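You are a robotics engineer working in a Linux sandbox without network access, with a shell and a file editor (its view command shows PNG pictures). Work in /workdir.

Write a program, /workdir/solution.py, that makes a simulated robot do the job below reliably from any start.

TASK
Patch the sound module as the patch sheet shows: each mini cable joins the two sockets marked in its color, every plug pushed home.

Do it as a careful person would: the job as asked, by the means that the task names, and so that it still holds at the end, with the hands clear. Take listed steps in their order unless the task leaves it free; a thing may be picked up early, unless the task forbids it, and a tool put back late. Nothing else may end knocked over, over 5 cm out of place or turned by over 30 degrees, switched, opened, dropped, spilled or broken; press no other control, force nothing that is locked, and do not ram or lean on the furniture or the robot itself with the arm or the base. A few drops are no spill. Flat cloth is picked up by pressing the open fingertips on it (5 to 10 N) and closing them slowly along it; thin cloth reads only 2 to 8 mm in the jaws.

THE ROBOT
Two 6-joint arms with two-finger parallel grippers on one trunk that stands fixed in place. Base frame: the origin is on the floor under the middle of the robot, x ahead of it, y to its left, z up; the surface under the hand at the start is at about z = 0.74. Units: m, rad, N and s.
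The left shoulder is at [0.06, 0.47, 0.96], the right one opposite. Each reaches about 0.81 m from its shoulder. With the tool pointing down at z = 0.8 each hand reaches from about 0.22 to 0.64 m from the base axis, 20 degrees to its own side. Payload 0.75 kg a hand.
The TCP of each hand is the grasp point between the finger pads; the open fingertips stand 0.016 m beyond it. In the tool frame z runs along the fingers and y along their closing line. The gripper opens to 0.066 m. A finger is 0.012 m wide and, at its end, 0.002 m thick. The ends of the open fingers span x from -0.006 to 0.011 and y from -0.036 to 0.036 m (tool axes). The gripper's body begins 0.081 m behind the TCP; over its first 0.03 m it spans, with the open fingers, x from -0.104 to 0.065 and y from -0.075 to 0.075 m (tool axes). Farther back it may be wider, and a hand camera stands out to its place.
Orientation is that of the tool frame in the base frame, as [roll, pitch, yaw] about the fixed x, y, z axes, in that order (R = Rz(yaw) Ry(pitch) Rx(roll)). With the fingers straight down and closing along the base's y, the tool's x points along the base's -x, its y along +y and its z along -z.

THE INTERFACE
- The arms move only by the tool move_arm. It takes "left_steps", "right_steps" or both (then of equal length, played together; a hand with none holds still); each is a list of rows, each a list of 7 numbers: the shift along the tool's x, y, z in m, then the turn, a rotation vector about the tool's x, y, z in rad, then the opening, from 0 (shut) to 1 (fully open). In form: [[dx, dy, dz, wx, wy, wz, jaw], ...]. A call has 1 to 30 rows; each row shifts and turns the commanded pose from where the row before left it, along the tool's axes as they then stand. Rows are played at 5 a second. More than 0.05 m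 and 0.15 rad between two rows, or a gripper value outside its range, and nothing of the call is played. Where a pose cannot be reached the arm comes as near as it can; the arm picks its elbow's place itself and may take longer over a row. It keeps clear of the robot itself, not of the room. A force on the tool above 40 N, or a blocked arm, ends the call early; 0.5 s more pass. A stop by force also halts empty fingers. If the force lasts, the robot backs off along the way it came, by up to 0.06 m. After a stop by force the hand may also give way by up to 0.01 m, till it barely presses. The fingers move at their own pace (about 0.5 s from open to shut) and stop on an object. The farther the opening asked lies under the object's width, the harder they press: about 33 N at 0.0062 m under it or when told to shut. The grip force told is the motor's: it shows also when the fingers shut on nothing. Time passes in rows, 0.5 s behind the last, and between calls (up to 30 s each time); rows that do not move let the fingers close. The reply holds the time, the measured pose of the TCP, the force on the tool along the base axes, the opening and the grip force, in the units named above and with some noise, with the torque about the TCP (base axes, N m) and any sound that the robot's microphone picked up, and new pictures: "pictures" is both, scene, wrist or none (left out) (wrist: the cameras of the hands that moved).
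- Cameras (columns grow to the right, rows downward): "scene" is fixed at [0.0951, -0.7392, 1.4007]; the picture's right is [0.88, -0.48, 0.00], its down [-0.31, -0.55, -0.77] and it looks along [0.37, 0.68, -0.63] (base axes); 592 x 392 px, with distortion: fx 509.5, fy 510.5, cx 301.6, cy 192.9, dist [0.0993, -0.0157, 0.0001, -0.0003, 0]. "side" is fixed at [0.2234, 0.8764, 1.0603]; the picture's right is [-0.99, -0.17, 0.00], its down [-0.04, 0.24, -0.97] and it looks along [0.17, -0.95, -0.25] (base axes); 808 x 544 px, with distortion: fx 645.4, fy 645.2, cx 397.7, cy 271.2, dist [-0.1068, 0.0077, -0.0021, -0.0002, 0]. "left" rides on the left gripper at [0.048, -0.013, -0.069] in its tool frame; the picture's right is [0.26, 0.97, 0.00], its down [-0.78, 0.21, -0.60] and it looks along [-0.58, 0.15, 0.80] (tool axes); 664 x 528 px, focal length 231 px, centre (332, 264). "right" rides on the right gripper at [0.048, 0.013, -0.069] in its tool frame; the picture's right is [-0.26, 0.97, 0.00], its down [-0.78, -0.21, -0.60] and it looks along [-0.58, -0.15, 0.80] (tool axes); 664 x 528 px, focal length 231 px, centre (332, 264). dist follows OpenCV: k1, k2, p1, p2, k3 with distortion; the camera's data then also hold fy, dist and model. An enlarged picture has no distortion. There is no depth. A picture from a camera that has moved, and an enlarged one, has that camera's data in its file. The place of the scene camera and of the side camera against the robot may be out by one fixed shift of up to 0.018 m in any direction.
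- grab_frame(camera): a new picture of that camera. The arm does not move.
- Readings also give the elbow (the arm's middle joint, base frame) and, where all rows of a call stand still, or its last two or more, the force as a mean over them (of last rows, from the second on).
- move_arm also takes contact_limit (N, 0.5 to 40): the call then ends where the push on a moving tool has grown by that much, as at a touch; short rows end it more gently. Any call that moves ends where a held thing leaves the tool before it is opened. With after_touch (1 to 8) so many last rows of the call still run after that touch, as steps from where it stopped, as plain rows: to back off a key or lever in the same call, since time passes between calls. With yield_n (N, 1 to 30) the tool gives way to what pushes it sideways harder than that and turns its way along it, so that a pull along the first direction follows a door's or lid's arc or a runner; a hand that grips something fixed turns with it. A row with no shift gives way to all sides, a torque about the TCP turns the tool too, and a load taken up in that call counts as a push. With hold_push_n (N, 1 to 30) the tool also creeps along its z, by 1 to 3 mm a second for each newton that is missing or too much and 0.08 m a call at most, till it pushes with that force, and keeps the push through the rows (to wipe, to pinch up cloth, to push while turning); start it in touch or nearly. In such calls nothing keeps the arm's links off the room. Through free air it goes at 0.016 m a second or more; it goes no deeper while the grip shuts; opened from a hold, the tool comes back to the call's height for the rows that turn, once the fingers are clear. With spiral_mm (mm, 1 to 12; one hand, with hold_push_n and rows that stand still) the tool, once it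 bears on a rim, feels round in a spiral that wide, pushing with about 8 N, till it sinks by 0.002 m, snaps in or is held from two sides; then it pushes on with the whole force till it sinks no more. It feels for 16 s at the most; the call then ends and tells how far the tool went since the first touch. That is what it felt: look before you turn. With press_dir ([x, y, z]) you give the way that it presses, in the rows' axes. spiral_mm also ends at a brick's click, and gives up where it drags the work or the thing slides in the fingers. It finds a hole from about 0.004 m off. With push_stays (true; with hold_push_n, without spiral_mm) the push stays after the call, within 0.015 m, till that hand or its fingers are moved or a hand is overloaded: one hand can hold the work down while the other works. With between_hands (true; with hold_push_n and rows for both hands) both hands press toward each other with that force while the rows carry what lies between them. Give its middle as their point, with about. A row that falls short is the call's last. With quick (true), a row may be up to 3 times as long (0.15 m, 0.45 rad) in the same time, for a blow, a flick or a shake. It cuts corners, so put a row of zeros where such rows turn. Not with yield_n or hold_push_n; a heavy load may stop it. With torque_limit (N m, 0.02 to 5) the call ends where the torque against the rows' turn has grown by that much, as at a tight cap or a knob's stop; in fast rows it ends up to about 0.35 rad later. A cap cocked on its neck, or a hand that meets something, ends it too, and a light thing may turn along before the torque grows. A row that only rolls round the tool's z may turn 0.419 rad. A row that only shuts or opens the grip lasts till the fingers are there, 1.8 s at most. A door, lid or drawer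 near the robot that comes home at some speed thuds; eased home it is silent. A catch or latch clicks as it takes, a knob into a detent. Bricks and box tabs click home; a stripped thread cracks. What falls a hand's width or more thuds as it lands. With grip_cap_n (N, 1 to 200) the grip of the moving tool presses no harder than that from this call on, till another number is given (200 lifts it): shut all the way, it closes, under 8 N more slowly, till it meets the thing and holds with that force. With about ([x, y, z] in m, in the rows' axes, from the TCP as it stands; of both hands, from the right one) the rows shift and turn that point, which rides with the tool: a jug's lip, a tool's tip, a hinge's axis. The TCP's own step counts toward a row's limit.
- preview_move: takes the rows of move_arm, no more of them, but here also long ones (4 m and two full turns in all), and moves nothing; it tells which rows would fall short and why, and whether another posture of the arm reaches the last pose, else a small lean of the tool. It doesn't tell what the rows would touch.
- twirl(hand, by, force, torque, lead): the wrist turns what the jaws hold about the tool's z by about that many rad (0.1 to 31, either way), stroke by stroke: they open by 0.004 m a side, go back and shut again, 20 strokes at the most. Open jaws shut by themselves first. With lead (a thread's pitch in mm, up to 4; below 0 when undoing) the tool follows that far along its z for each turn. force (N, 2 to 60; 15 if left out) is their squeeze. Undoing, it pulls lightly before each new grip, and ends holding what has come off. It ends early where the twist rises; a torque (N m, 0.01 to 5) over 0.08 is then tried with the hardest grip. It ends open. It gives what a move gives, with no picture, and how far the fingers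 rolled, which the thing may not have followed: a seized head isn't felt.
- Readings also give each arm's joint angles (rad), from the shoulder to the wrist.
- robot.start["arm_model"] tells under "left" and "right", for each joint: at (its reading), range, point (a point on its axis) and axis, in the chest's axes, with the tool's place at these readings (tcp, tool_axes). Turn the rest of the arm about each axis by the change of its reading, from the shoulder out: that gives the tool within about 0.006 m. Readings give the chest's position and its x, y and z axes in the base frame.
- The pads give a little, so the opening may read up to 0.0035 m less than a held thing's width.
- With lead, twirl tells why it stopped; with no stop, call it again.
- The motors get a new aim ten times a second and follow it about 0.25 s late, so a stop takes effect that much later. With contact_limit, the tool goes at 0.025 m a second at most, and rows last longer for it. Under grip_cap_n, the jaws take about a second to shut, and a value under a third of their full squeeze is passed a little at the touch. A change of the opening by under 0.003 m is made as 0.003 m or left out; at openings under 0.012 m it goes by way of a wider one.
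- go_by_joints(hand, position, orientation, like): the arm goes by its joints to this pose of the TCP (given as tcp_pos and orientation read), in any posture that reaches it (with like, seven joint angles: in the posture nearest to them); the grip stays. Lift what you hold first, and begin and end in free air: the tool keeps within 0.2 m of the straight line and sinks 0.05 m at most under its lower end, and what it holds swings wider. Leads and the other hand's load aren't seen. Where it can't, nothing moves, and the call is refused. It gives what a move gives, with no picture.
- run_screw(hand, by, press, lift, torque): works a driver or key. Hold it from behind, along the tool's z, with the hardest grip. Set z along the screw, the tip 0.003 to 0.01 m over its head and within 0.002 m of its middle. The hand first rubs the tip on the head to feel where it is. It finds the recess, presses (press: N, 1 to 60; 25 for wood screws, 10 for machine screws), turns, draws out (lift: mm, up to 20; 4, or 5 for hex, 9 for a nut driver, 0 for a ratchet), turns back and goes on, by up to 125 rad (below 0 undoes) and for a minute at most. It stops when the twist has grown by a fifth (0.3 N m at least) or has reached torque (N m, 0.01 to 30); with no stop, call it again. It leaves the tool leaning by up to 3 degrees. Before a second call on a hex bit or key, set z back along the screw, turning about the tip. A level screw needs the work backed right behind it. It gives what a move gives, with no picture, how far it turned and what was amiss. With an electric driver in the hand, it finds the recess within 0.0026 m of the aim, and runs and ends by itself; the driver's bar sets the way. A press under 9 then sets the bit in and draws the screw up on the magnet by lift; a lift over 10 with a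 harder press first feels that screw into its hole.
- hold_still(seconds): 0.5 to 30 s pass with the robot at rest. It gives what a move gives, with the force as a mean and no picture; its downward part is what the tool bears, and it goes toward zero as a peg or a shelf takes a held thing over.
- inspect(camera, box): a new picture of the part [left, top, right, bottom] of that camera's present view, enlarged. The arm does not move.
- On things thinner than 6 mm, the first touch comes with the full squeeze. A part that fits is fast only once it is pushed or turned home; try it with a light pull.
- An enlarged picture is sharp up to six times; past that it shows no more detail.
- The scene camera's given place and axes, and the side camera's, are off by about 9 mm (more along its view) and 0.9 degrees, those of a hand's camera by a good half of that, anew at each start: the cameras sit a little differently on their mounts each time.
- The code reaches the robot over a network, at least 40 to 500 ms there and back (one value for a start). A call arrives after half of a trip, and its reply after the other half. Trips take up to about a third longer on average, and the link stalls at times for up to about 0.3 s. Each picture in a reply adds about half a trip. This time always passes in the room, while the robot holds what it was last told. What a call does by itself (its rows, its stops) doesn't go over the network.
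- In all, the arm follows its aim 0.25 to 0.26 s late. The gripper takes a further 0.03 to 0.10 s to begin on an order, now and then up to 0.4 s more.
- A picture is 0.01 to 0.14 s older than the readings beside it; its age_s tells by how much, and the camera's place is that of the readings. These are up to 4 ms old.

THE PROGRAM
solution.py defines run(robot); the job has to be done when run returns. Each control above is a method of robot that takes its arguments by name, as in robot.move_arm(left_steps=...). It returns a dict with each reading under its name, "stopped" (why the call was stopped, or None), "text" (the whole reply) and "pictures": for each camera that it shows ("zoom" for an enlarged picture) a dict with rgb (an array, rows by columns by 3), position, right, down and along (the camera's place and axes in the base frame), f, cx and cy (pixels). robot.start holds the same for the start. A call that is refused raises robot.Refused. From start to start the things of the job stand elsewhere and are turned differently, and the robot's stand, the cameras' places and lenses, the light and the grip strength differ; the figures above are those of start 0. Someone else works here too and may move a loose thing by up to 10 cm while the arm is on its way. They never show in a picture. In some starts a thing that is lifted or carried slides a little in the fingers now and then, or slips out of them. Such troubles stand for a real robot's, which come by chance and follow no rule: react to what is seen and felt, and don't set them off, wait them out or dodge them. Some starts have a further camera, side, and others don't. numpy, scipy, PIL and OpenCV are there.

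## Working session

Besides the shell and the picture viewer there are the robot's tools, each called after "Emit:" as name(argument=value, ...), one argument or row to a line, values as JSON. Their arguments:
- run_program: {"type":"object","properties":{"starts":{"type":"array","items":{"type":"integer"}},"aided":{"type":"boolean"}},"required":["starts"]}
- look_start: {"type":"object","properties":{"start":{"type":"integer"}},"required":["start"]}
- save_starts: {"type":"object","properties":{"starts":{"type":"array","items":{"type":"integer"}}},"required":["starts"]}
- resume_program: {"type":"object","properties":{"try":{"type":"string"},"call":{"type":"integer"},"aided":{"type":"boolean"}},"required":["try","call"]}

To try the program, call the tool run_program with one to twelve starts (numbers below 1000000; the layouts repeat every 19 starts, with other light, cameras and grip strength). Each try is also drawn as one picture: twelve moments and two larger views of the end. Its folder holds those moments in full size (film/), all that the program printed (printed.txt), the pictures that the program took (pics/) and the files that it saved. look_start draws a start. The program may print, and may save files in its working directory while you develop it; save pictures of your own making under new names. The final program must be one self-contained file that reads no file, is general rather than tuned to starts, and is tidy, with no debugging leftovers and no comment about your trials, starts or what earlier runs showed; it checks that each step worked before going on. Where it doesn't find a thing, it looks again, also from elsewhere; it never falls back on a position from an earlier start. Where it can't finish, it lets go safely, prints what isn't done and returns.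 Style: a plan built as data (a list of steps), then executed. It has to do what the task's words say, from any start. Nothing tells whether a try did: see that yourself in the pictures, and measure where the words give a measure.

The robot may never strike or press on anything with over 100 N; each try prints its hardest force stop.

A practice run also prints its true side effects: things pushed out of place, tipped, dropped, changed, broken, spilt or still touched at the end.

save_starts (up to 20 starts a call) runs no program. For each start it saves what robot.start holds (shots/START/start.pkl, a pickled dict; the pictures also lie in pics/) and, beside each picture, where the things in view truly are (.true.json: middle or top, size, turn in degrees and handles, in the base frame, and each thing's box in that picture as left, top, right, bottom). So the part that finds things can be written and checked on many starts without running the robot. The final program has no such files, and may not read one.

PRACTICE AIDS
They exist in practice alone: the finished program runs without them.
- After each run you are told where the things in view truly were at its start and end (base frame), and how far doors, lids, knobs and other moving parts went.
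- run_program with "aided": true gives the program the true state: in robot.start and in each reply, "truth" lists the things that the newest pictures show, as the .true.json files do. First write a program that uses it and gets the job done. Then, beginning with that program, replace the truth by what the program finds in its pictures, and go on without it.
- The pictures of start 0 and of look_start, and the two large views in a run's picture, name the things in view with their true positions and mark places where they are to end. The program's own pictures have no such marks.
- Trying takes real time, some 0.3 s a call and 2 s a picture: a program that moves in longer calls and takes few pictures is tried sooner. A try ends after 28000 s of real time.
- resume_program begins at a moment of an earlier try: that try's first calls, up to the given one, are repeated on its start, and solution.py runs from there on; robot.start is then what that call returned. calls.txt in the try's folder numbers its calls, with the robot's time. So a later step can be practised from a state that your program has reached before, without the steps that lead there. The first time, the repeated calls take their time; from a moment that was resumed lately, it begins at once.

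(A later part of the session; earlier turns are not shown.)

```bash
cd /workdir && cat src/i_hold.py
```

```text
# ------------------------------------------------------------- holding plugs

class Hold:
    """A way to hold a plug.

    angle is that between the fingers and the pin, which leans toward the camera; the fingers
    meet the axis so far back from the pin's tip, and so deep along their own length.
    """

    def __init__(self, angle, back, depth):
        self.angle, self.back = np.asarray(angle), back
        self.point = np.array([FINGER_MIDDLE, 0, FINGER_END - depth])

    def tool(self, plug, closing):
        """Tool poses that hold the plug so, once fingers that close along the given directions have squared it."""
        axis, angle = unit(plug[:3, 2] - (closing @ plug[:3, 2])[..., None] * closing), self.angle[..., None]
        z = axis * np.cos(angle) + np.cross(axis, closing) * np.sin(angle)
        axes = np.stack(np.broadcast_arrays(np.cross(closing, z), closing, z), -1)
        return frame(axes, on_axis(plug, self.back) - axes @ self.point)

    def plug(self):
        """The plug's frame in the tool frame."""
        return plug_frame(self.point, about(Y, self.angle)[:, 2], self.back)


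# Holds for plugging in; the flatter ones reach farther.
INSERTS = [Hold(angle * DEG, 0.030, 0.009) for angle in (48, 51.5, 55)]
# A hold that keeps the fingers clear of a cable that curls behind its plug.
BY_THE_FRONT = Hold(75 * DEG, 0.021, 0.008)
PICK_DEPTH, NARROW, ONE_PLUG = 0.0038, 0.024, (0.006, 0.0115)
CABLE, HANGING_Z, CLOSE = 0.3, 1.0, 0.025


class Grip:
    """What a hand holds: a cable's colour and the plug's frame in the tool frame."""

    def __init__(self, colour, plug):
        self.colour, self.plug, self.sightings = colour, plug, []
        self.socket = None  # the socket that the pin is in
        self.evaded = []  # for each try that the cable's other plug has evaded, the way that the hand leant

    def note(self, plug, eye):
        """Take in one more sighting from the eye: the median of the last few counts, till the plug is seen to move."""
        if length(unit(near_rim(plug, eye) - eye) - unit(near_rim(self.plug, eye) - eye)) > 0.004:
            self.sightings.clear()
        self.sightings.append(on_axis(plug, np.array([0, BARREL_END])))
        tip, rear = np.median(self.sightings[-5:], 0)
        self.plug = plug_frame(tip, unit(tip - rear))

    def misfit(self):
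        """How far the plug is from sitting as it should for plugging in; up to 1 is good."""
        axis, offset = self.plug[:3, 2], self.plug[:3, 3] - INSERTS[0].point
        return max(abs(np.cross(offset, axis)[1]) / 0.005, abs(offset @ axis - 0.031) / 0.007,
                   abs(np.arctan2(axis[0], axis[2]) / DEG - 48) / 11, abs(axis[1]) / 0.3) if self.sightings else np.inf


def upright(held, point, back, headings):
    """Tool poses, toward the headings, that have a held plug pin down through point, so far back from its tip."""
    axes = aligning(held[:3, 2], -Z)
    axes = about(Z, headings - np.arctan2(axes[1, 2], axes[0, 2])) @ axes
    return frame(axes, point - axes @ on_axis(held, back))


def facing(plug):
    """A frame at the plug's middle with x along its pin and z toward the origin, as far as that goes."""
    middle, x = on_axis(plug, PLUG_MIDDLE), plug[:3, 2]
    y = unit(np.cross(x, middle))
    return frame(np.transpose([x, y, np.cross(x, y)]), middle)


def fit_grip(arm, picture):
    """Measure in a picture how the plug sits in the fingers; tells whether it was seen."""
    grip, tool, fits = arm.grip, inverse(arm.mount), []
    likeness, between = picture.likeness(grip.colour), tool @ frame(about(X, np.pi / 2))
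    for slide in (0, -0.006, 0.006, -0.012, 0.012):
        fits.append(fit_plug(picture, likeness, tool @ grip.plug @ shift(slide * Z), between, (0.002, 0.2), True))
        if fits[-1][1] > 0.72:
            break
    plug, share = max(fits, key=lambda fit: fit[1])
    g = arm.mount @ plug; print('   grip', round(share, 2), (carry(inverse(g), INSERTS[0].point) * 1e3).round(1), np.degrees(np.arctan2(g[:2, 2], g[2, 2])).round(1))  # DEV
    if share > 0.5:
        grip.note(arm.mount @ plug, arm.mount[:3, 3])
    return share > 0.5


class Handling:
    """Picks a cable up and passes its ends between the hands till both hold them fit to plug in."""

    def __init__(self, rig, survey):
        self.rig, self.survey, self.world, self.arms = rig, survey, rig.world, rig.arms

    def glimpse(self, arm, colour, plug, spread, hanging):
        """The plugs that one picture shows around the expected one, the nearest first."""
        middle = on_axis(plug, PLUG_MIDDLE)
        picture = self.rig.look(arm, middle, 2 * spread + 0.06)
        plane, eye = picture.pose @ facing(inverse(picture.pose) @ plug), picture.pose[:3, 3]
        swing, scales = (72 * DEG, (0.5, 0.64, 0.8, 1, 1.25, 1.55)) if spread > 0.04 else (36 * DEG, (0.85, 1, 1.18))
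        seen = plugs_in(picture, colour, plane, spread, swing, scales, (spread, 0.3) if hanging else (spread / 3, 0.06), hanging)
        seen = [plug for plug in seen if length(np.cross(unit(on_axis(plug, PLUG_MIDDLE) - eye), middle - eye)) < 1.3 * spread]
        return sorted(seen, key=lambda plug: length(on_axis(plug, PLUG_MIDDLE) - middle))

    def sight(self, arm, colour, plug, spreads, hanging=True):
        """The plug that is expected about there, as the hand sees it now; what a wide look finds is looked at closely."""
        for spread in spreads:
            for seen in self.glimpse(arm, colour, plug, spread, hanging)[:2]:
                closer = self.glimpse(arm, colour, seen, CLOSE, hanging) if spread > 0.05 and hanging else [seen]
                if closer:
                    return closer[0]
            print('   not seen', spread)  # DEV
            self.rig.wait(1)
        raise Trouble(f"the {colour} plug is not where it was expected")

    def shut(self, arm, colour, hold, **options):
        self.rig.set_jaw(arm, 0, **options)
        print('   shut', round(arm.opening, 4), arm.force)  # DEV
        if not ONE_PLUG[0] < arm.opening < ONE_PLUG[1]:
            raise Trouble(f"the {arm.name} hand did not get the {colour} plug alone")
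        arm.grip = Grip(colour, hold.plug())

    def see_grip(self, arm):
        picture = self.rig.look(arm, carry(arm.pose, on_axis(arm.grip.plug, 0.022)), 0.06)
        if not fit_grip(arm, picture):
            arm.grip.sightings.clear()

    # ---- picking a cable off the table

    def pick_options(self, picture, colour, plug):
        """For each hand its best way to pick a lying plug, as (cost, arm, plug, hold, pose).

        No cable should lie under the fingers, nor across the plug, least of all ahead of the fingers.
        """
        rolls, angles, backs = combinations(np.arange(-30, 31, 10) * DEG, np.arange(75, 126, 10) * DEG, np.linspace(0.021, 0.033, 4))
        flat = plug_frame(on_axis(plug, PLUG_MIDDLE), level(plug[:3, 2]), PLUG_MIDDLE)
        across = np.cross(Z, flat[:3, 2])
        poses = Hold(angles, backs, PICK_DEPTH).tool(flat, about(flat[:3, 2], rolls) @ -across)
        likeness = {name: picture.likeness(name) for name in COLOURS}

        def covered(points, colours):
            pixels = picture.pixel(carry(inverse(picture.pose), points))
            return np.max([sample(likeness[name], pixels) for name in colours], 0) > 0.6

        along, aside = combinations(np.linspace(-0.008, 0.008, 13), np.r_[-0.016:-0.007:0.001, 0.0075:0.017:0.001])
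        clutter = covered(on_axis(plug, backs[:, None] + along) + np.outer(aside, across) - 0.003 * Z, COLOURS).mean(1)
        along = np.arange(0.002, 0.07, 0.001)
        crossed = covered(on_axis(plug, along) + 0.004 * Z, set(COLOURS) - {colour})
        burden = (crossed * np.where(along < backs[:, None] + 0.008, 3, 1)).max(1)
        for arm in self.arms:
            joints, margin = arm.solve(poses)
            costs = (3 * (angles - 85 * DEG) ** 2 + 8 * rolls ** 2 + 40 * abs(backs - 0.028)
                     + 5 * np.tanh(8 * clutter) + burden + length(plug[:3, 3] - arm.shoulder)
                     + crowding(self.world.gaps(arm, joints, NARROW)[:, 1:] - 0.003, 0.025).sum(1)
                     + cramp(np.minimum(margin, arm.solve(shift(0.06 * Z) @ poses)[1]))
                     + self.rig.whim * self.rig.chance.normal())
            best = costs.argmin()
            print('      option', arm.name, costs[best].round(1), clutter[best].round(2), burden[best]) if costs[best] < 9 else 0  # DEV
            yield costs[best], arm, plug, Hold(angles[best], backs[best], PICK_DEPTH), poses[best]

    def pick(self, colour):
        """Find the cable, pick it up by one of its plugs and lift it till the other one hangs free."""
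        self.world.hanging = None
        for picture, plugs in self.survey.search(colour):
            options = [option for plug in plugs for option in self.pick_options(picture, colour, plug)]
            cost, arm, plug, hold, pose = min(options, key=lambda option: option[0])
            print('   pick', [round(float(o[0]), 2) for o in options], arm.name, plug[:3, 3].round(3), np.degrees(hold.angle).round(), hold.back)  # DEV
            if cost < 17:
                break
        else:
            raise Trouble(f"no {colour} plug was found within reach")
        other = self.rig.other(arm)
        arm.jaw = NARROW / FULL_OPENING
        self.rig.route({arm: arm.solve(shift(0.05 * Z) @ pose)[0], other: other.home})
        self.touch_down(arm, self.come_over(arm, colour, plug, hold) + 0.002)
        self.rig.set_jaw(arm, 0, grip_cap_n=14)
        if arm.opening > ONE_PLUG[1]:
            self.pass_over_neighbour(arm)
        self.rig.straight(arm, shift(0.01 * Z) @ arm.pose, pace=0.35)
        self.shut(arm, colour, hold, grip_cap_n=200)
        # Drawn forward first, the plug comes out from under a cable that lies across it.
        draws = np.linspace(0, 0.06, 7)
        poses = shift(np.outer(draws, level(plug[:3, 2])) + 0.02 * Z) @ arm.pose
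        joints, margin = arm.solve(poses)
        room = np.minimum(self.world.gaps(arm, joints)[:, 1:].min(1), margin)
        self.rig.straight(arm, poses[(draws + 5 * np.minimum.accumulate(room).clip(None, 0.02)).argmax()], pace=0.35)
        self.rig.straight(arm, shift(0.05 * Z) @ arm.pose)
        self.lift(arm)
        self.see_grip(arm)

    def come_over(self, arm, colour, plug, hold):
        """By sight, bring the open fingers a little above a lying plug; tells how far they have to sink then."""
        first = plug
        for tries in range(7):
            if abs(plug[2, 2]) < 0.25:
                plug = plug_frame(on_axis(plug, PLUG_MIDDLE), level(plug[:3, 2]), PLUG_MIDDLE)
            plug = self.sight(arm, colour, plug, (CLOSE, 0.045, 0.07), hanging=False)
            if length(level(plug[:3, 2]) - level(first[:3, 2])) > 20 * DEG:
                raise Trouble(f"the {colour} plug has been moved")
            way = on_axis(plug, hold.back) + 0.009 * Z - carry(arm.pose, hold.point)
            misses = way @ level(plug[:3, 2]) / 0.004, way @ arm.pose[:3, 1] / 0.005, way[2] / 0.005
            print('   over', (np.array(misses) * (4, 5, 5)).round(1), plug[:3, 3].round(4), plug[:3, 2].round(2), arm.force)  # DEV
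            if length(np.array(misses)) < max(1, 0.3 * tries + 0.1):
                return 0.009 - way[2]
            if length(way[:2]) > 0.01:
                way[2] += 0.016
            self.rig.straight(arm, shift(way) @ arm.pose, pace=0.45)
        raise Trouble(f"the {arm.name} hand does not get over the {colour} plug")

    def touch_down(self, arm, distance):
        """Lower the fingertips till they rest lightly on the table."""
        z = arm.pose[2, 3]  # DEV
        self.rig.press(arm, shift(np.outer((0.4, 0.8, 1, 1), -distance * Z)) @ arm.pose, (0, 1, 2, -2))
        print('   touch', round((z - arm.pose[2, 3]) * 1e3, 1), arm.pose[2, 3].round(4), arm.force)  # DEV

    def pass_over_neighbour(self, arm):
        """Another cable is caught beside the plug: narrow the fingers above it, so that they come down inside it."""
        low = arm.pose
        print('   neighbour', round(arm.opening, 4))  # DEV
        self.rig.set_jaw(arm, 0.018)
        for _ in range(4):
            if arm.pose[2, 3] < low[2, 3] + 0.0035:
                self.rig.straight(arm, shift(0.0055 * Z) @ low)
        self.rig.set_jaw(arm, 0.0115)
        self.touch_down(arm, arm.pose[2, 3] - low[2, 3] + 0.002)
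        self.rig.set_jaw(arm, 0)

    def lift(self, arm):
        """Raise the held end, as nearly straight up as the arm can, till the cable hangs clear."""
        outward = level(arm.pose[:3, 3] - arm.shoulder)
        pitches, reaches = combinations(np.arange(0, 131, 10) * DEG, np.arange(-0.15, 0.151, 0.03))
        poses = frame(about(np.cross(outward, Z), pitches) @ arm.pose[:3, :3],
                      (*arm.pose[:2, 3], HANGING_Z + 0.27) + np.outer(reaches, outward))
        self.rig.route({arm: self.rig.cheapest(arm, poses, pitches + 15 * abs(reaches), "up")})

    # ---- taking the hanging end

    def middle(self):
        """Where the hands meet: over the module, so that a cable that slips lands within reach."""
        return np.array([np.clip(self.world.panel[0, 3] - 0.07, 0.31, 0.44), 0, HANGING_Z])

    def presenting(self, arm):
        """Joints that hold the cable's end so that its other plug hangs in the middle.

        One finger is above the other, so a pull cannot swivel the plug, and the cable leaves on the robot's side.
        """
        turns, pitches, rolls = combinations(np.arange(20, 101, 10) * DEG, np.arange(50, 101, 10) * DEG, np.arange(60, 106, 15) * DEG)
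        axes = attitude(-arm.side * turns, pitches, arm.side * rolls)
        cable_end = self.middle() + (0, 0.02 * arm.side, CABLE + 0.01) + 0.02 * axes @ arm.grip.plug[:3, 2]
        poses = frame(axes, cable_end - axes @ on_axis(arm.grip.plug, PLUG_END))
        costs = 0.5 * abs(turns - 60 * DEG) + abs(pitches - 80 * DEG) + abs(rolls - 90 * DEG)
        return self.rig.cheapest(arm, poses, costs, "the middle", further=lambda joints: 0.5 * abs(joints - arm.joints).max(1))

    def letting_hang(self, arm, hanging):
        """Joints that hold the plug pin down at a place."""
        outward, turns = level(hanging - arm.shoulder), np.arange(-70, 71, 10) * DEG
        poses = upright(arm.grip.plug, hanging, PLUG_MIDDLE, np.arctan2(outward[1], outward[0]) + turns)
        costs = abs(turns) + 3 * cramp(arm.solve(shift(-0.06 * Z) @ np.array([poses, retracted(poses, 0.07)]))[1].min(0))
        return self.rig.cheapest(arm, poses, costs, "the middle", further=lambda joints: 0.3 * abs(joints - arm.joints).max(1))

    def approach(self, arm, plug, hold, distance, inertia):
        """Joints that stand a distance short of holding a hanging plug, with the hand clear of its cable."""
        other = self.rig.other(arm)
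        turns, leans = combinations(np.arange(-70, 71, 10) * DEG, np.arange(-35, 36, 7) * DEG)
        sideways = unit(np.cross(-plug[:3, 2], about(Z, turns) @ level(plug[:3, 3] - arm.shoulder)))
        poses = hold.tool(plug, np.cos(leans)[:, None] * sideways + np.outer(np.sin(leans), plug[:3, 2]))
        body = hand_spheres(arm.side, FULL_OPENING)[:BODY_SPHERES]
        centres = body[:, :3] @ np.swapaxes(poses[:, :3, :3], 1, 2) + poses[:, None, :3, 3]
        rear = on_axis(plug, 0.065)
        cable = np.vstack([np.linspace(rear, end, 20) for end in (self.middle() + CABLE * Z, rear + 0.2 * Z, on_axis(plug, 0.14))])
        gaps = (length(centres[:, :, None] - cable) - body[:, 3:]).min((1, 2))
        costs = (7 * (1 - gaps / 0.065).clip(0) ** 2 + 3 * leans ** 2 + 0.5 * turns ** 2 + 2 * cramp(arm.solve(poses)[1] / 1.3)
                 + sum(3 * (1 - length(poses[:, :3, 0] - way) / 0.7).clip(0) for way in other.grip.evaded[-2:]))

        def further(joints):
            near = arm.solve(retracted(arm.links(joints)[0], -distance))[0]
            gaps = gap_between((arm, other), (np.array([joints, near]), other.joints)).min(0)
            return inertia * abs(joints - arm.joints).max(1) + 5 * crowding(gaps, 0.05)

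        j = self.rig.cheapest(arm, retracted(poses, distance), costs, "the hanging plug", further=further); k = abs(arm.solve(retracted(poses, distance))[0] - j).sum(1).argmin(); print('   approach', round(turns[k] / DEG), round(leans[k] / DEG), round(gaps[k], 3), j.round(2), plug[:3, 3].round(3), plug[:3, 2].round(2)); return j  # DEV
        return self.rig.cheapest(arm, retracted(poses, distance), costs, "the hanging plug", further=further)

    def come_round(self, arm, colour, plug, hold):
        """By sight, bring the open fingers round a hanging plug."""
        first, dodges = plug, 0
        for tries in range(8):
            before, plug = plug, self.sight(arm, colour, plug, (CLOSE, 0.045, 0.08))
            dodges += tries > 1 and length(on_axis(plug, hold.back) - on_axis(before, hold.back)) > 0.011
            if dodges > 1 or length(plug[:3, 2] - first[:3, 2]) > 30 * DEG:
                raise Trouble(f"the {arm.name} hand pushes the {colour} plug away")
            offset = carry(inverse(arm.pose), on_axis(plug, hold.back)) - hold.point
            pose = hold.tool(plug, arm.pose[:3, 1])
            turn = length(rotation_vector(inverse(arm.pose) @ pose)) if tries < 4 else 0
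            misses = offset @ about(Y, hold.angle) / (0.003, 0.007, 0.0035)
            print('   home', (offset @ about(Y, hold.angle) * 1e3).round(1), round(turn / DEG, 1), plug[:3, 2].round(2), arm.force)  # DEV
            if max(length(misses), turn / (4 * DEG)) < max(1, 0.3 * tries + 0.1):
                return
            if turn < 2.5 * DEG:
                pose = arm.pose @ shift(offset)
            if length(offset) > 0.04 or abs(offset[1]) > arm.opening / 2 - 0.012:
                pose = retracted(pose, 0.022)
            self.rig.straight(arm, pose, pace=0.45)
        raise Trouble(f"the {arm.name} hand does not get round the {colour} plug")

    def let_hang(self, taker, holder):
        """Bring the taker's end down and let it hang. A cable keeps its bends, so it is first drawn nearly straight."""
        self.rig.route({holder: self.presenting(holder), taker: self.letting_hang(taker, self.middle() + (0, 0.02 * holder.side, 0.04))})
        top, bottom = carry(holder.pose, on_axis(holder.grip.plug, PLUG_END + 0.01)), carry(taker.pose, on_axis(taker.grip.plug, PLUG_END))
        self.rig.straight(taker, shift(top - (CABLE - 0.008) * Z - bottom) @ taker.pose, contact_limit=14)
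        print('   stretched', (top - bottom).round(3), round(taker.opening, 4), taker.force, holder.force)  # DEV
        taker.grip, holder.grip.evaded = None, []
        self.rig.set_jaw(taker, FULL_OPENING)
        self.rig.straight(taker, retracted(taker.pose, 0.08))
        return self.sight(taker, holder.grip.colour, plug_frame(top - (CABLE - 0.01) * Z, -Z, PLUG_END), (0.06, 0.12))

    def find_hanging(self, taker, holder, hold):
        """Hold the cable up in the middle and find its free plug; a curled cable hangs less far down."""
        taker.jaw = 1.0
        for rise, distance in ((0, 0.14), (0.09, 0.17), (0, 0.22)):
            plug = plug_frame(self.middle() + rise * Z, -Z, PLUG_MIDDLE)
            goals = {} if rise or distance > 0.2 else {holder: self.presenting(holder)}
            self.rig.route({**goals, taker: self.approach(taker, plug, hold, distance, 0 if goals else 0.4)}, floor=HANGING_Z + 0.22)
            self.rig.wait(1.5)
            with contextlib.suppress(Trouble):
                return self.sight(taker, holder.grip.colour, plug, (0.08, 0.14))
            self.rig.check_grips()
        raise Trouble("the cable's free plug was not seen")

    def take_hanging(self, taker, hold):
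        """Let the cable hang from the other hand, and take its free end."""
        holder = self.rig.other(taker)
        grip, top = holder.grip, self.middle() + CABLE * Z
        if len(grip.evaded) % 3 == 2 and not taker.grip:
            hold = BY_THE_FRONT
        self.world.hanging = box_along(self.middle(), top, 0.02)
        plug = self.let_hang(taker, holder) if taker.grip else self.find_hanging(taker, holder, hold)
        self.world.hanging = box_along(plug[:3, 3], top, 0.015)
        self.rig.route({taker: self.approach(taker, plug, hold, 0.08, 0.4)})
        grip.evaded.append(taker.pose[:3, 0])
        self.come_round(taker, grip.colour, plug, hold)
        self.shut(taker, grip.colour, hold)
        grip.evaded, self.world.hanging = [], None
        self.rig.straight(taker, shift(0.045 * Z) @ retracted(taker.pose, 0.02))
        self.see_grip(taker)

    def spread(self):
        """Hold both ends side by side and leaning forward, so that the slack falls away from the hands."""
        self.rig.route({arm: arm.solve(frame(attitude(-35 * DEG * arm.side, 15 * DEG), self.middle() + (0, 0.105 * arm.side, 0.08)))[0]
                        for arm in self.arms})

    def lay_down(self):
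        """Let go of a held cable, low over the table beside the module."""
        for arm in sorted(self.arms, key=lambda arm: arm.pose[2, 3]):
            if arm.grip and not self.rig.other(arm).grip and arm.grip.colour not in self.world.entered.values():
                self.lift(arm)
                place = self.survey.places()[arm.side < 0]
                for distance in (0.3, 0.04):
                    self.rig.route({arm: self.survey.view(arm, place, distance)})
            if arm.grip:
                self.rig.dropped[arm.grip.colour], arm.grip = arm.pose[:3, 3], None
                self.rig.set_jaw(arm, NARROW)
                self.rig.withdraw(arm, 0.06)
```

```bash
cd /workdir && cat src/g_rig.py src/f_world.py
```

```text
# ------------------------------------------------------------ moving, looking

ROW_SHIFT, ROW_TURN, CALL_ROWS = 0.047, 0.142, 30
CABLE_REACH = 0.21
DETOURS = sorted(itertools.product((0, 0.03, 0.07, 0.12, -0.04), (0, 0.04, 0.08, 0.13)), key=length)


def row_sizes(aims):
    """For each step of the arms' joint commands, its size as a share of what one row may have."""
    steps = np.array([arm.steps(aim) for arm, aim in aims.items()])
    return np.maximum(length(steps[..., :3]) / ROW_SHIFT, length(steps[..., 3:]) / ROW_TURN).max(0)


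def resampled(track, way, marks):
    return np.transpose([np.interp(marks, way, joint) for joint in track.T])


class Rig:
    """Both arms: straight moves, routes around obstacles, pushes, grips and pictures."""

    def __init__(self, robot, world):
        self.robot, self.world = robot, world
        self.arms = [Arm(name, robot.start) for name in HANDS]
        self.dropped = {}
        self.chance, self.whim = np.random.default_rng(0), 0.0  # after trouble, choices vary a little

    def other(self, arm):
        return self.arms[arm is self.arms[0]]

    def read(self, reply):
        for arm in self.arms:
            arm.read(reply)
        return reply

    def check_grips(self):
        lost = [arm for arm in self.arms if arm.grip and arm.opening < 0.004]
        for arm in lost:
            colour, arm.grip = arm.grip.colour, None
            self.dropped[colour] = arm.pose[:3, 3]
        if lost:
            raise Trouble(f"the {colour} cable slipped out of the {lost[0].name} hand")

    def command(self, aims, free=False, **options):
        """One call of move_arm through joint commands for some arms; returns its reply. Free moves touch nothing."""
        before = {arm: arm.joints for arm in aims}
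        parts = int(row_sizes(aims).max() / 1.04) + 1
        aims = {arm: resampled(aim, np.arange(len(aim)), np.arange(parts * (len(aim) - 1) + 1) / parts) for arm, aim in aims.items()}
        rows = {arm.name + "_steps": [[*row, arm.jaw] for row in arm.steps(aim).tolist()] for arm, aim in aims.items()}
        reply = self.read(self.robot.move_arm(**rows, **options))
        short = re.search(r"out of reach.*?row (\d+)", reply["text"])
        for arm, aim in aims.items():
            aim = aim[:int(short[1])] if short else aim
            arm.lead = np.zeros(6) if reply["stopped"] else aim[-1] - arm.joints
            if free and not reply["stopped"]:
                arm.follow(before[arm], aim)
        return {**reply, "short": bool(short)}

    def play(self, tracks, pace=0.85, eased=False, **options):
        """Play joint tracks of equal length, one for each moving arm.

        pace is the share of full speed. An eased move starts and ends softly, so that cables swing little.
        With a contact limit, tells whether a touch ended the move.
        """
        aims = {arm: arm.aims(track) for arm, track in tracks.items()}
        way = np.r_[0, np.cumsum(row_sizes(aims) + 1e-9)]
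        rows = way[-1] / pace * (np.pi / 2 if eased else 1)
        calls = int(rows / CALL_ROWS) + 1
        shares = np.linspace(0, 1, int(rows / calls) + 2)
        for done in range(calls):
            marks = way[-1] * (done + (np.sin(shares * np.pi / 2) ** 2 if eased else shares)) / calls
            reply = self.command({arm: resampled(aim, way, marks) for arm, aim in aims.items()}, free=True, **options)
            astray = max(abs(arm.lead).max() for arm in aims)
            for arm in aims:
                arm.lead = arm.lead.clip(-arm.play(arm.joints), arm.play(arm.joints))
            self.check_grips()
            if reply["stopped"] and "contact_limit" in options:
                return True
            if reply["stopped"] or reply["short"] or astray > 0.1:
                raise Trouble(f"a move ended early ({reply['stopped'] or 'it fell short'})")
        return False

    def track(self, arm, poses):
        """Joints through poses that begin near the present one."""
        joints, margin = arm.solve(poses)
        if margin.min() < -0.12 or abs(np.diff([arm.joints, *joints], axis=0)).max() > 0.6:
            raise Trouble(f"the {arm.name} hand cannot go straight there")
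        return joints

    def straight(self, arm, pose, pace=0.6, **options):
        """Move the tool along a straight line."""
        return self.play({arm: self.track(arm, blend(arm.pose, pose, np.linspace(0, 1, 13)[1:]))}, pace, **options)

    def withdraw(self, arm, distance):
        """Draw the hand back along its fingers, or more steeply upward where it lacks room."""
        rises = np.array([0, 0.5, 1, 2, 6])
        poses = shift(distance * unit(np.outer(rises, Z) - arm.pose[:3, 2])) @ arm.pose
        joints, margin = arm.solve(poses)
        other = self.other(arm)
        gaps = np.c_[self.world.gaps(arm, joints), gap_between((arm, other), (joints, other.joints))]
        costs = 0.2 * np.sqrt(rises) + crowding(gaps, 0.025).sum(1) + (1 - margin / 0.05).clip(0) ** 2
        self.straight(arm, poses[costs.argmin()], pace=0.4)

    def nudge(self, arm, turns, free=True):
        """Turn the shoulder and the wrist from where they stand by each row of turns; the other joints relax."""
        aims = arm.aims(arm.joints + turns)
        aims[1:] = np.where(SHOULDER + WRIST, aims[1:], arm.joints)
        if self.command({arm: aims}, free)["stopped"]:
            raise Trouble(f"the {arm.name} hand has met something")
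        self.check_grips()

    def press(self, arm, poses, forces):
        """Go through poses, one a row, with the joints wound up to push straight down with these forces."""
        aims = arm.aims(self.track(arm, poses)) + np.outer([0, *forces], arm.give(-Z))
        reply = self.command({arm: aims})
        if reply["short"]:
            self.set_jaw(arm, arm.jaw * FULL_OPENING)
        self.check_grips()
        return reply

    def tether(self, places):
        """The length spanned by a cable that is held at both ends, for the hands at these places."""
        ends = [place for arm, place in zip(self.arms, places) if arm.grip]
        held = [arm.grip.colour for arm in self.arms if arm.grip]
        ends += [self.world.socket(socket) + 0.02 * Z for socket, colour in self.world.entered.items() if [colour] == held]
        return length(ends[0] - ends[1]) if len(ends) == 2 else np.zeros(len(places[0]))

    def way(self, arm, goal, detour, floor):
        """The way to joint angles, bowed up and inward by a detour: joints, places, and its lack of room."""
        parts = np.linspace(0, 1, 25)
        joints = arm.joints + np.outer(parts, goal - arm.joints)
        poses = arm.links(joints)[0]
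        if any(detour):
            bow = np.sin(np.pi * parts)[:, None] ** 0.7
            poses = shift(bow * (detour[0] * Z + detour[1] * level(arm.shoulder - poses[:, :3, 3]))) @ poses
            joints, margin = arm.solve(poses)
            if margin.min() < min(0, margin[0]) - 0.02 or abs(np.diff(joints, axis=0)).max() > 0.45:
                return joints, poses[:, :3, 3], np.inf
        lack = shortfall(self.world.gaps(arm, joints), 0.035) + shortfall(poses[:, 2, 3] - floor, 0)
        if self.world.hanging and not arm.grip:
            lack += 0.3 * shortfall(self.world.gaps(arm, joints, boxes=[self.world.hanging]), 0.035)
        return joints, poses[:, :3, 3], lack

    def ways(self, goals, floor):
        """The joint tracks to goals with the least detours that leave room, and their lack of room."""
        way = functools.cache(lambda arm, detour: self.way(arm, goals.get(arm, arm.joints), detour, floor))
        choices = itertools.product(*(DETOURS if arm in goals else DETOURS[:1] for arm in self.arms))
        least, best = np.inf, None
        for detours in sorted(choices, key=lambda detours: length(detours).sum()):
            tracks, places, lacks = zip(*map(way, self.arms, detours))
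            lack = sum(lacks) + shortfall(CABLE_REACH - self.tether(places), 0)
            if lack < least:
                lack += shortfall(gap_between(self.arms, tracks), 0.04)
            if lack < least:
                least, best = lack, tracks
            if least < 0.003:
                break
        return {arm: track[1:] for arm, track in zip(self.arms, best) if arm in goals}, least

    def route(self, goals, floor=0.0):
        """Move arms to joint goals, clear of things and above a floor; together, or else one after the other."""
        tracks, lack = self.ways(goals, floor)
        if lack > 0.015 and len(goals) == 2:
            for first in self.arms:
                postures = [goals[arm] if arm is first else arm.joints for arm in self.arms]
                places = [arm.links(joints)[0][None, :3, 3] for arm, joints in zip(self.arms, postures)]
                early, early_lack = self.ways({first: goals[first]}, floor)
                if early_lack < 0.01 and gap_between(self.arms, postures) > 0.04 and self.tether(places) < CABLE_REACH + 0.02:
                    self.play(early, eased=bool(first.grip))
                    tracks, lack = self.ways(goals, floor)
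                    break
        if lack > 0.035:
            raise Trouble("there is no clear way for the hands")
        self.play(tracks, eased=any(arm.grip for arm in goals))

    def cheapest(self, arm, poses, costs, what, room=0.03, further=lambda joints: 0):
        """The joints of the reachable pose that costs least, obstacles and further costs included."""
        joints, margin = arm.solve(poses)
        costs = costs + cramp(margin) + self.whim * self.chance.normal(size=len(margin))
        best = np.argsort(costs)[:150]
        costs = costs[best] + 2 * crowding(self.world.gaps(arm, joints[best]), room).sum(-1) + further(joints[best])
        if costs.min() == np.inf:
            raise Trouble(f"the {arm.name} hand cannot reach {what}")
        return joints[best[costs.argmin()]]

    def wait(self, seconds):
        self.read(self.robot.hold_still(seconds=seconds))
        self.check_grips()

    def set_jaw(self, arm, opening, **options):
        """Open or shut the fingers where the hand stands, with the joints relaxed."""
        arm.jaw = opening / FULL_OPENING
        self.command({arm: np.array([arm.joints + arm.lead, arm.joints])}, **options)

    def look(self, arm, target=None, size=0.0):
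        """A picture from the hand, enlarged to about size metres around a target; fingers marked as hidden."""
        if target is None:
            picture = Picture(self.robot.grab_frame(camera=arm.name)["pictures"][arm.name])
        else:
            point, lens = carry(inverse(arm.pose @ arm.mount), target), arm.lens
            half = lens.size / 2 * min(1, size * lens.focus / max(point[2], 0.05) / lens.size[1])
            middle = np.clip(lens.pixel(point), half, lens.size - half)
            box = np.r_[middle - half, middle + half].round().astype(int).tolist()
            picture = Picture(self.robot.inspect(camera=arm.name, box=box)["pictures"]["zoom"])
            for sign in [-arm.side] if arm.grip else [-1, 1]:
                picture.hide(carry(inverse(arm.mount), finger_corners(arm.opening, sign)))
        picture.pose = arm.pose @ arm.mount
        return picture


def cramp(margin):
    """A cost for postures near the joints' limits; infinite beyond them."""
    return np.where(margin > 0, (1 - margin / 0.25).clip(0) ** 2, np.inf)


# ------------------------------------------------------------------ obstacles

# The robot's deck and the arms' bases, as poses and half sizes.
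BODY = [(shift((0, 0, 0.735)), (0.17, 0.65, 0.1))] + [(shift((0.06, y, 0.92)), (0.08, 0.08, 0.09)) for y in (-0.47, 0.47)]


class World:
    """What is known of the room: boxes for the arms to keep clear of."""

    def __init__(self):
        self.panel = self.sheet = None
        self.wiring = {}  # for each colour, the two sockets that it is to join
        self.entered = {}  # for each socket that has a pin in it, the plug's colour
        self.seated = set()  # the sockets whose plugs are pushed home
        self.hanging = None  # a box round the cable that hangs from a hand, while the other one is after it

    def place_panel(self, sightings):
        turn = np.mean([rotation_vector(panel)[2] for panel in sightings])
        self.panel = frame(about(Z, turn), [*np.mean(sightings, 0)[:2, 3], PANEL_Z])

    def socket(self, socket):
        return carry(self.panel, PANEL.dot(socket))

    def plug_box(self, socket):
        return frame(self.panel[:3, :3], self.socket(socket) + 0.024 * Z), (0.005, 0.005, 0.024)

    def boxes(self, standing=None):
        """Poses and half sizes: the table, the robot's body, the module, its plugs and the sheet."""
        boxes = [(shift((0.7, 0, TABLE_Z - 0.1)), (0.6, 1.5, 0.1))] + BODY
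        if self.panel is not None:
            boxes += [(self.panel @ shift((-0.009, 0, -0.025)), (0.092, 0.166, 0.025)),
                      (self.panel @ shift((0.052, 0.048, 0.009)), (0.011, 0.083, 0.009))]
            boxes += [self.plug_box(socket) for socket in (self.entered if standing is None else standing)]
        if self.sheet is not None:
            half = (SHEET_TOP - SHEET_FOOT) / 2
            boxes.append((self.sheet @ shift((SHEET_FOOT + half, 0, -0.1)), (half + 0.01, SHEET_SIDE + 0.015, 0.11)))
        return boxes

    def gaps(self, arm, joints, opening=None, boxes=None):
        """For each posture, the arm's gap to each box (last axis); negative where they overlap."""
        centres, radii = arm.spheres(joints, opening)
        gaps = []
        for pose, half in boxes or self.boxes():
            beyond = abs((centres - pose[:3, 3]) @ pose[:3, :3]) - half
            gaps.append((length(beyond.clip(0)) + beyond.max(-1).clip(None, 0) - radii).min(-1))
        return np.stack(gaps, -1)


def box_along(a, b, radius):
    return frame(aligning(Z, unit(b - a)), (a + b) / 2), (radius, radius, length(b - a) / 2)


def crowding(gaps, room):
    """A cost that grows as gaps fall below room, and steeply where things overlap."""
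    return (1 - gaps / room).clip(0) ** 2 + 300 * (-0.003 - gaps).clip(0)


def gap_between(arms, postures):
    """The least gap between the two arms, for each pair of postures."""
    (a, a_radii), (b, b_radii) = (arm.spheres(joints) for arm, joints in zip(arms, postures))
    return (length(a[..., :, None, :] - b[..., None, :, :]) - a_radii[:, None] - b_radii).min((-1, -2))


def shortfall(gaps, wanted):
    """How far gaps along a way fall below what is wanted, or below what its two ends have."""
    return max(0, (np.minimum(wanted, np.minimum(gaps[0], gaps[-1])) - gaps).max())
```

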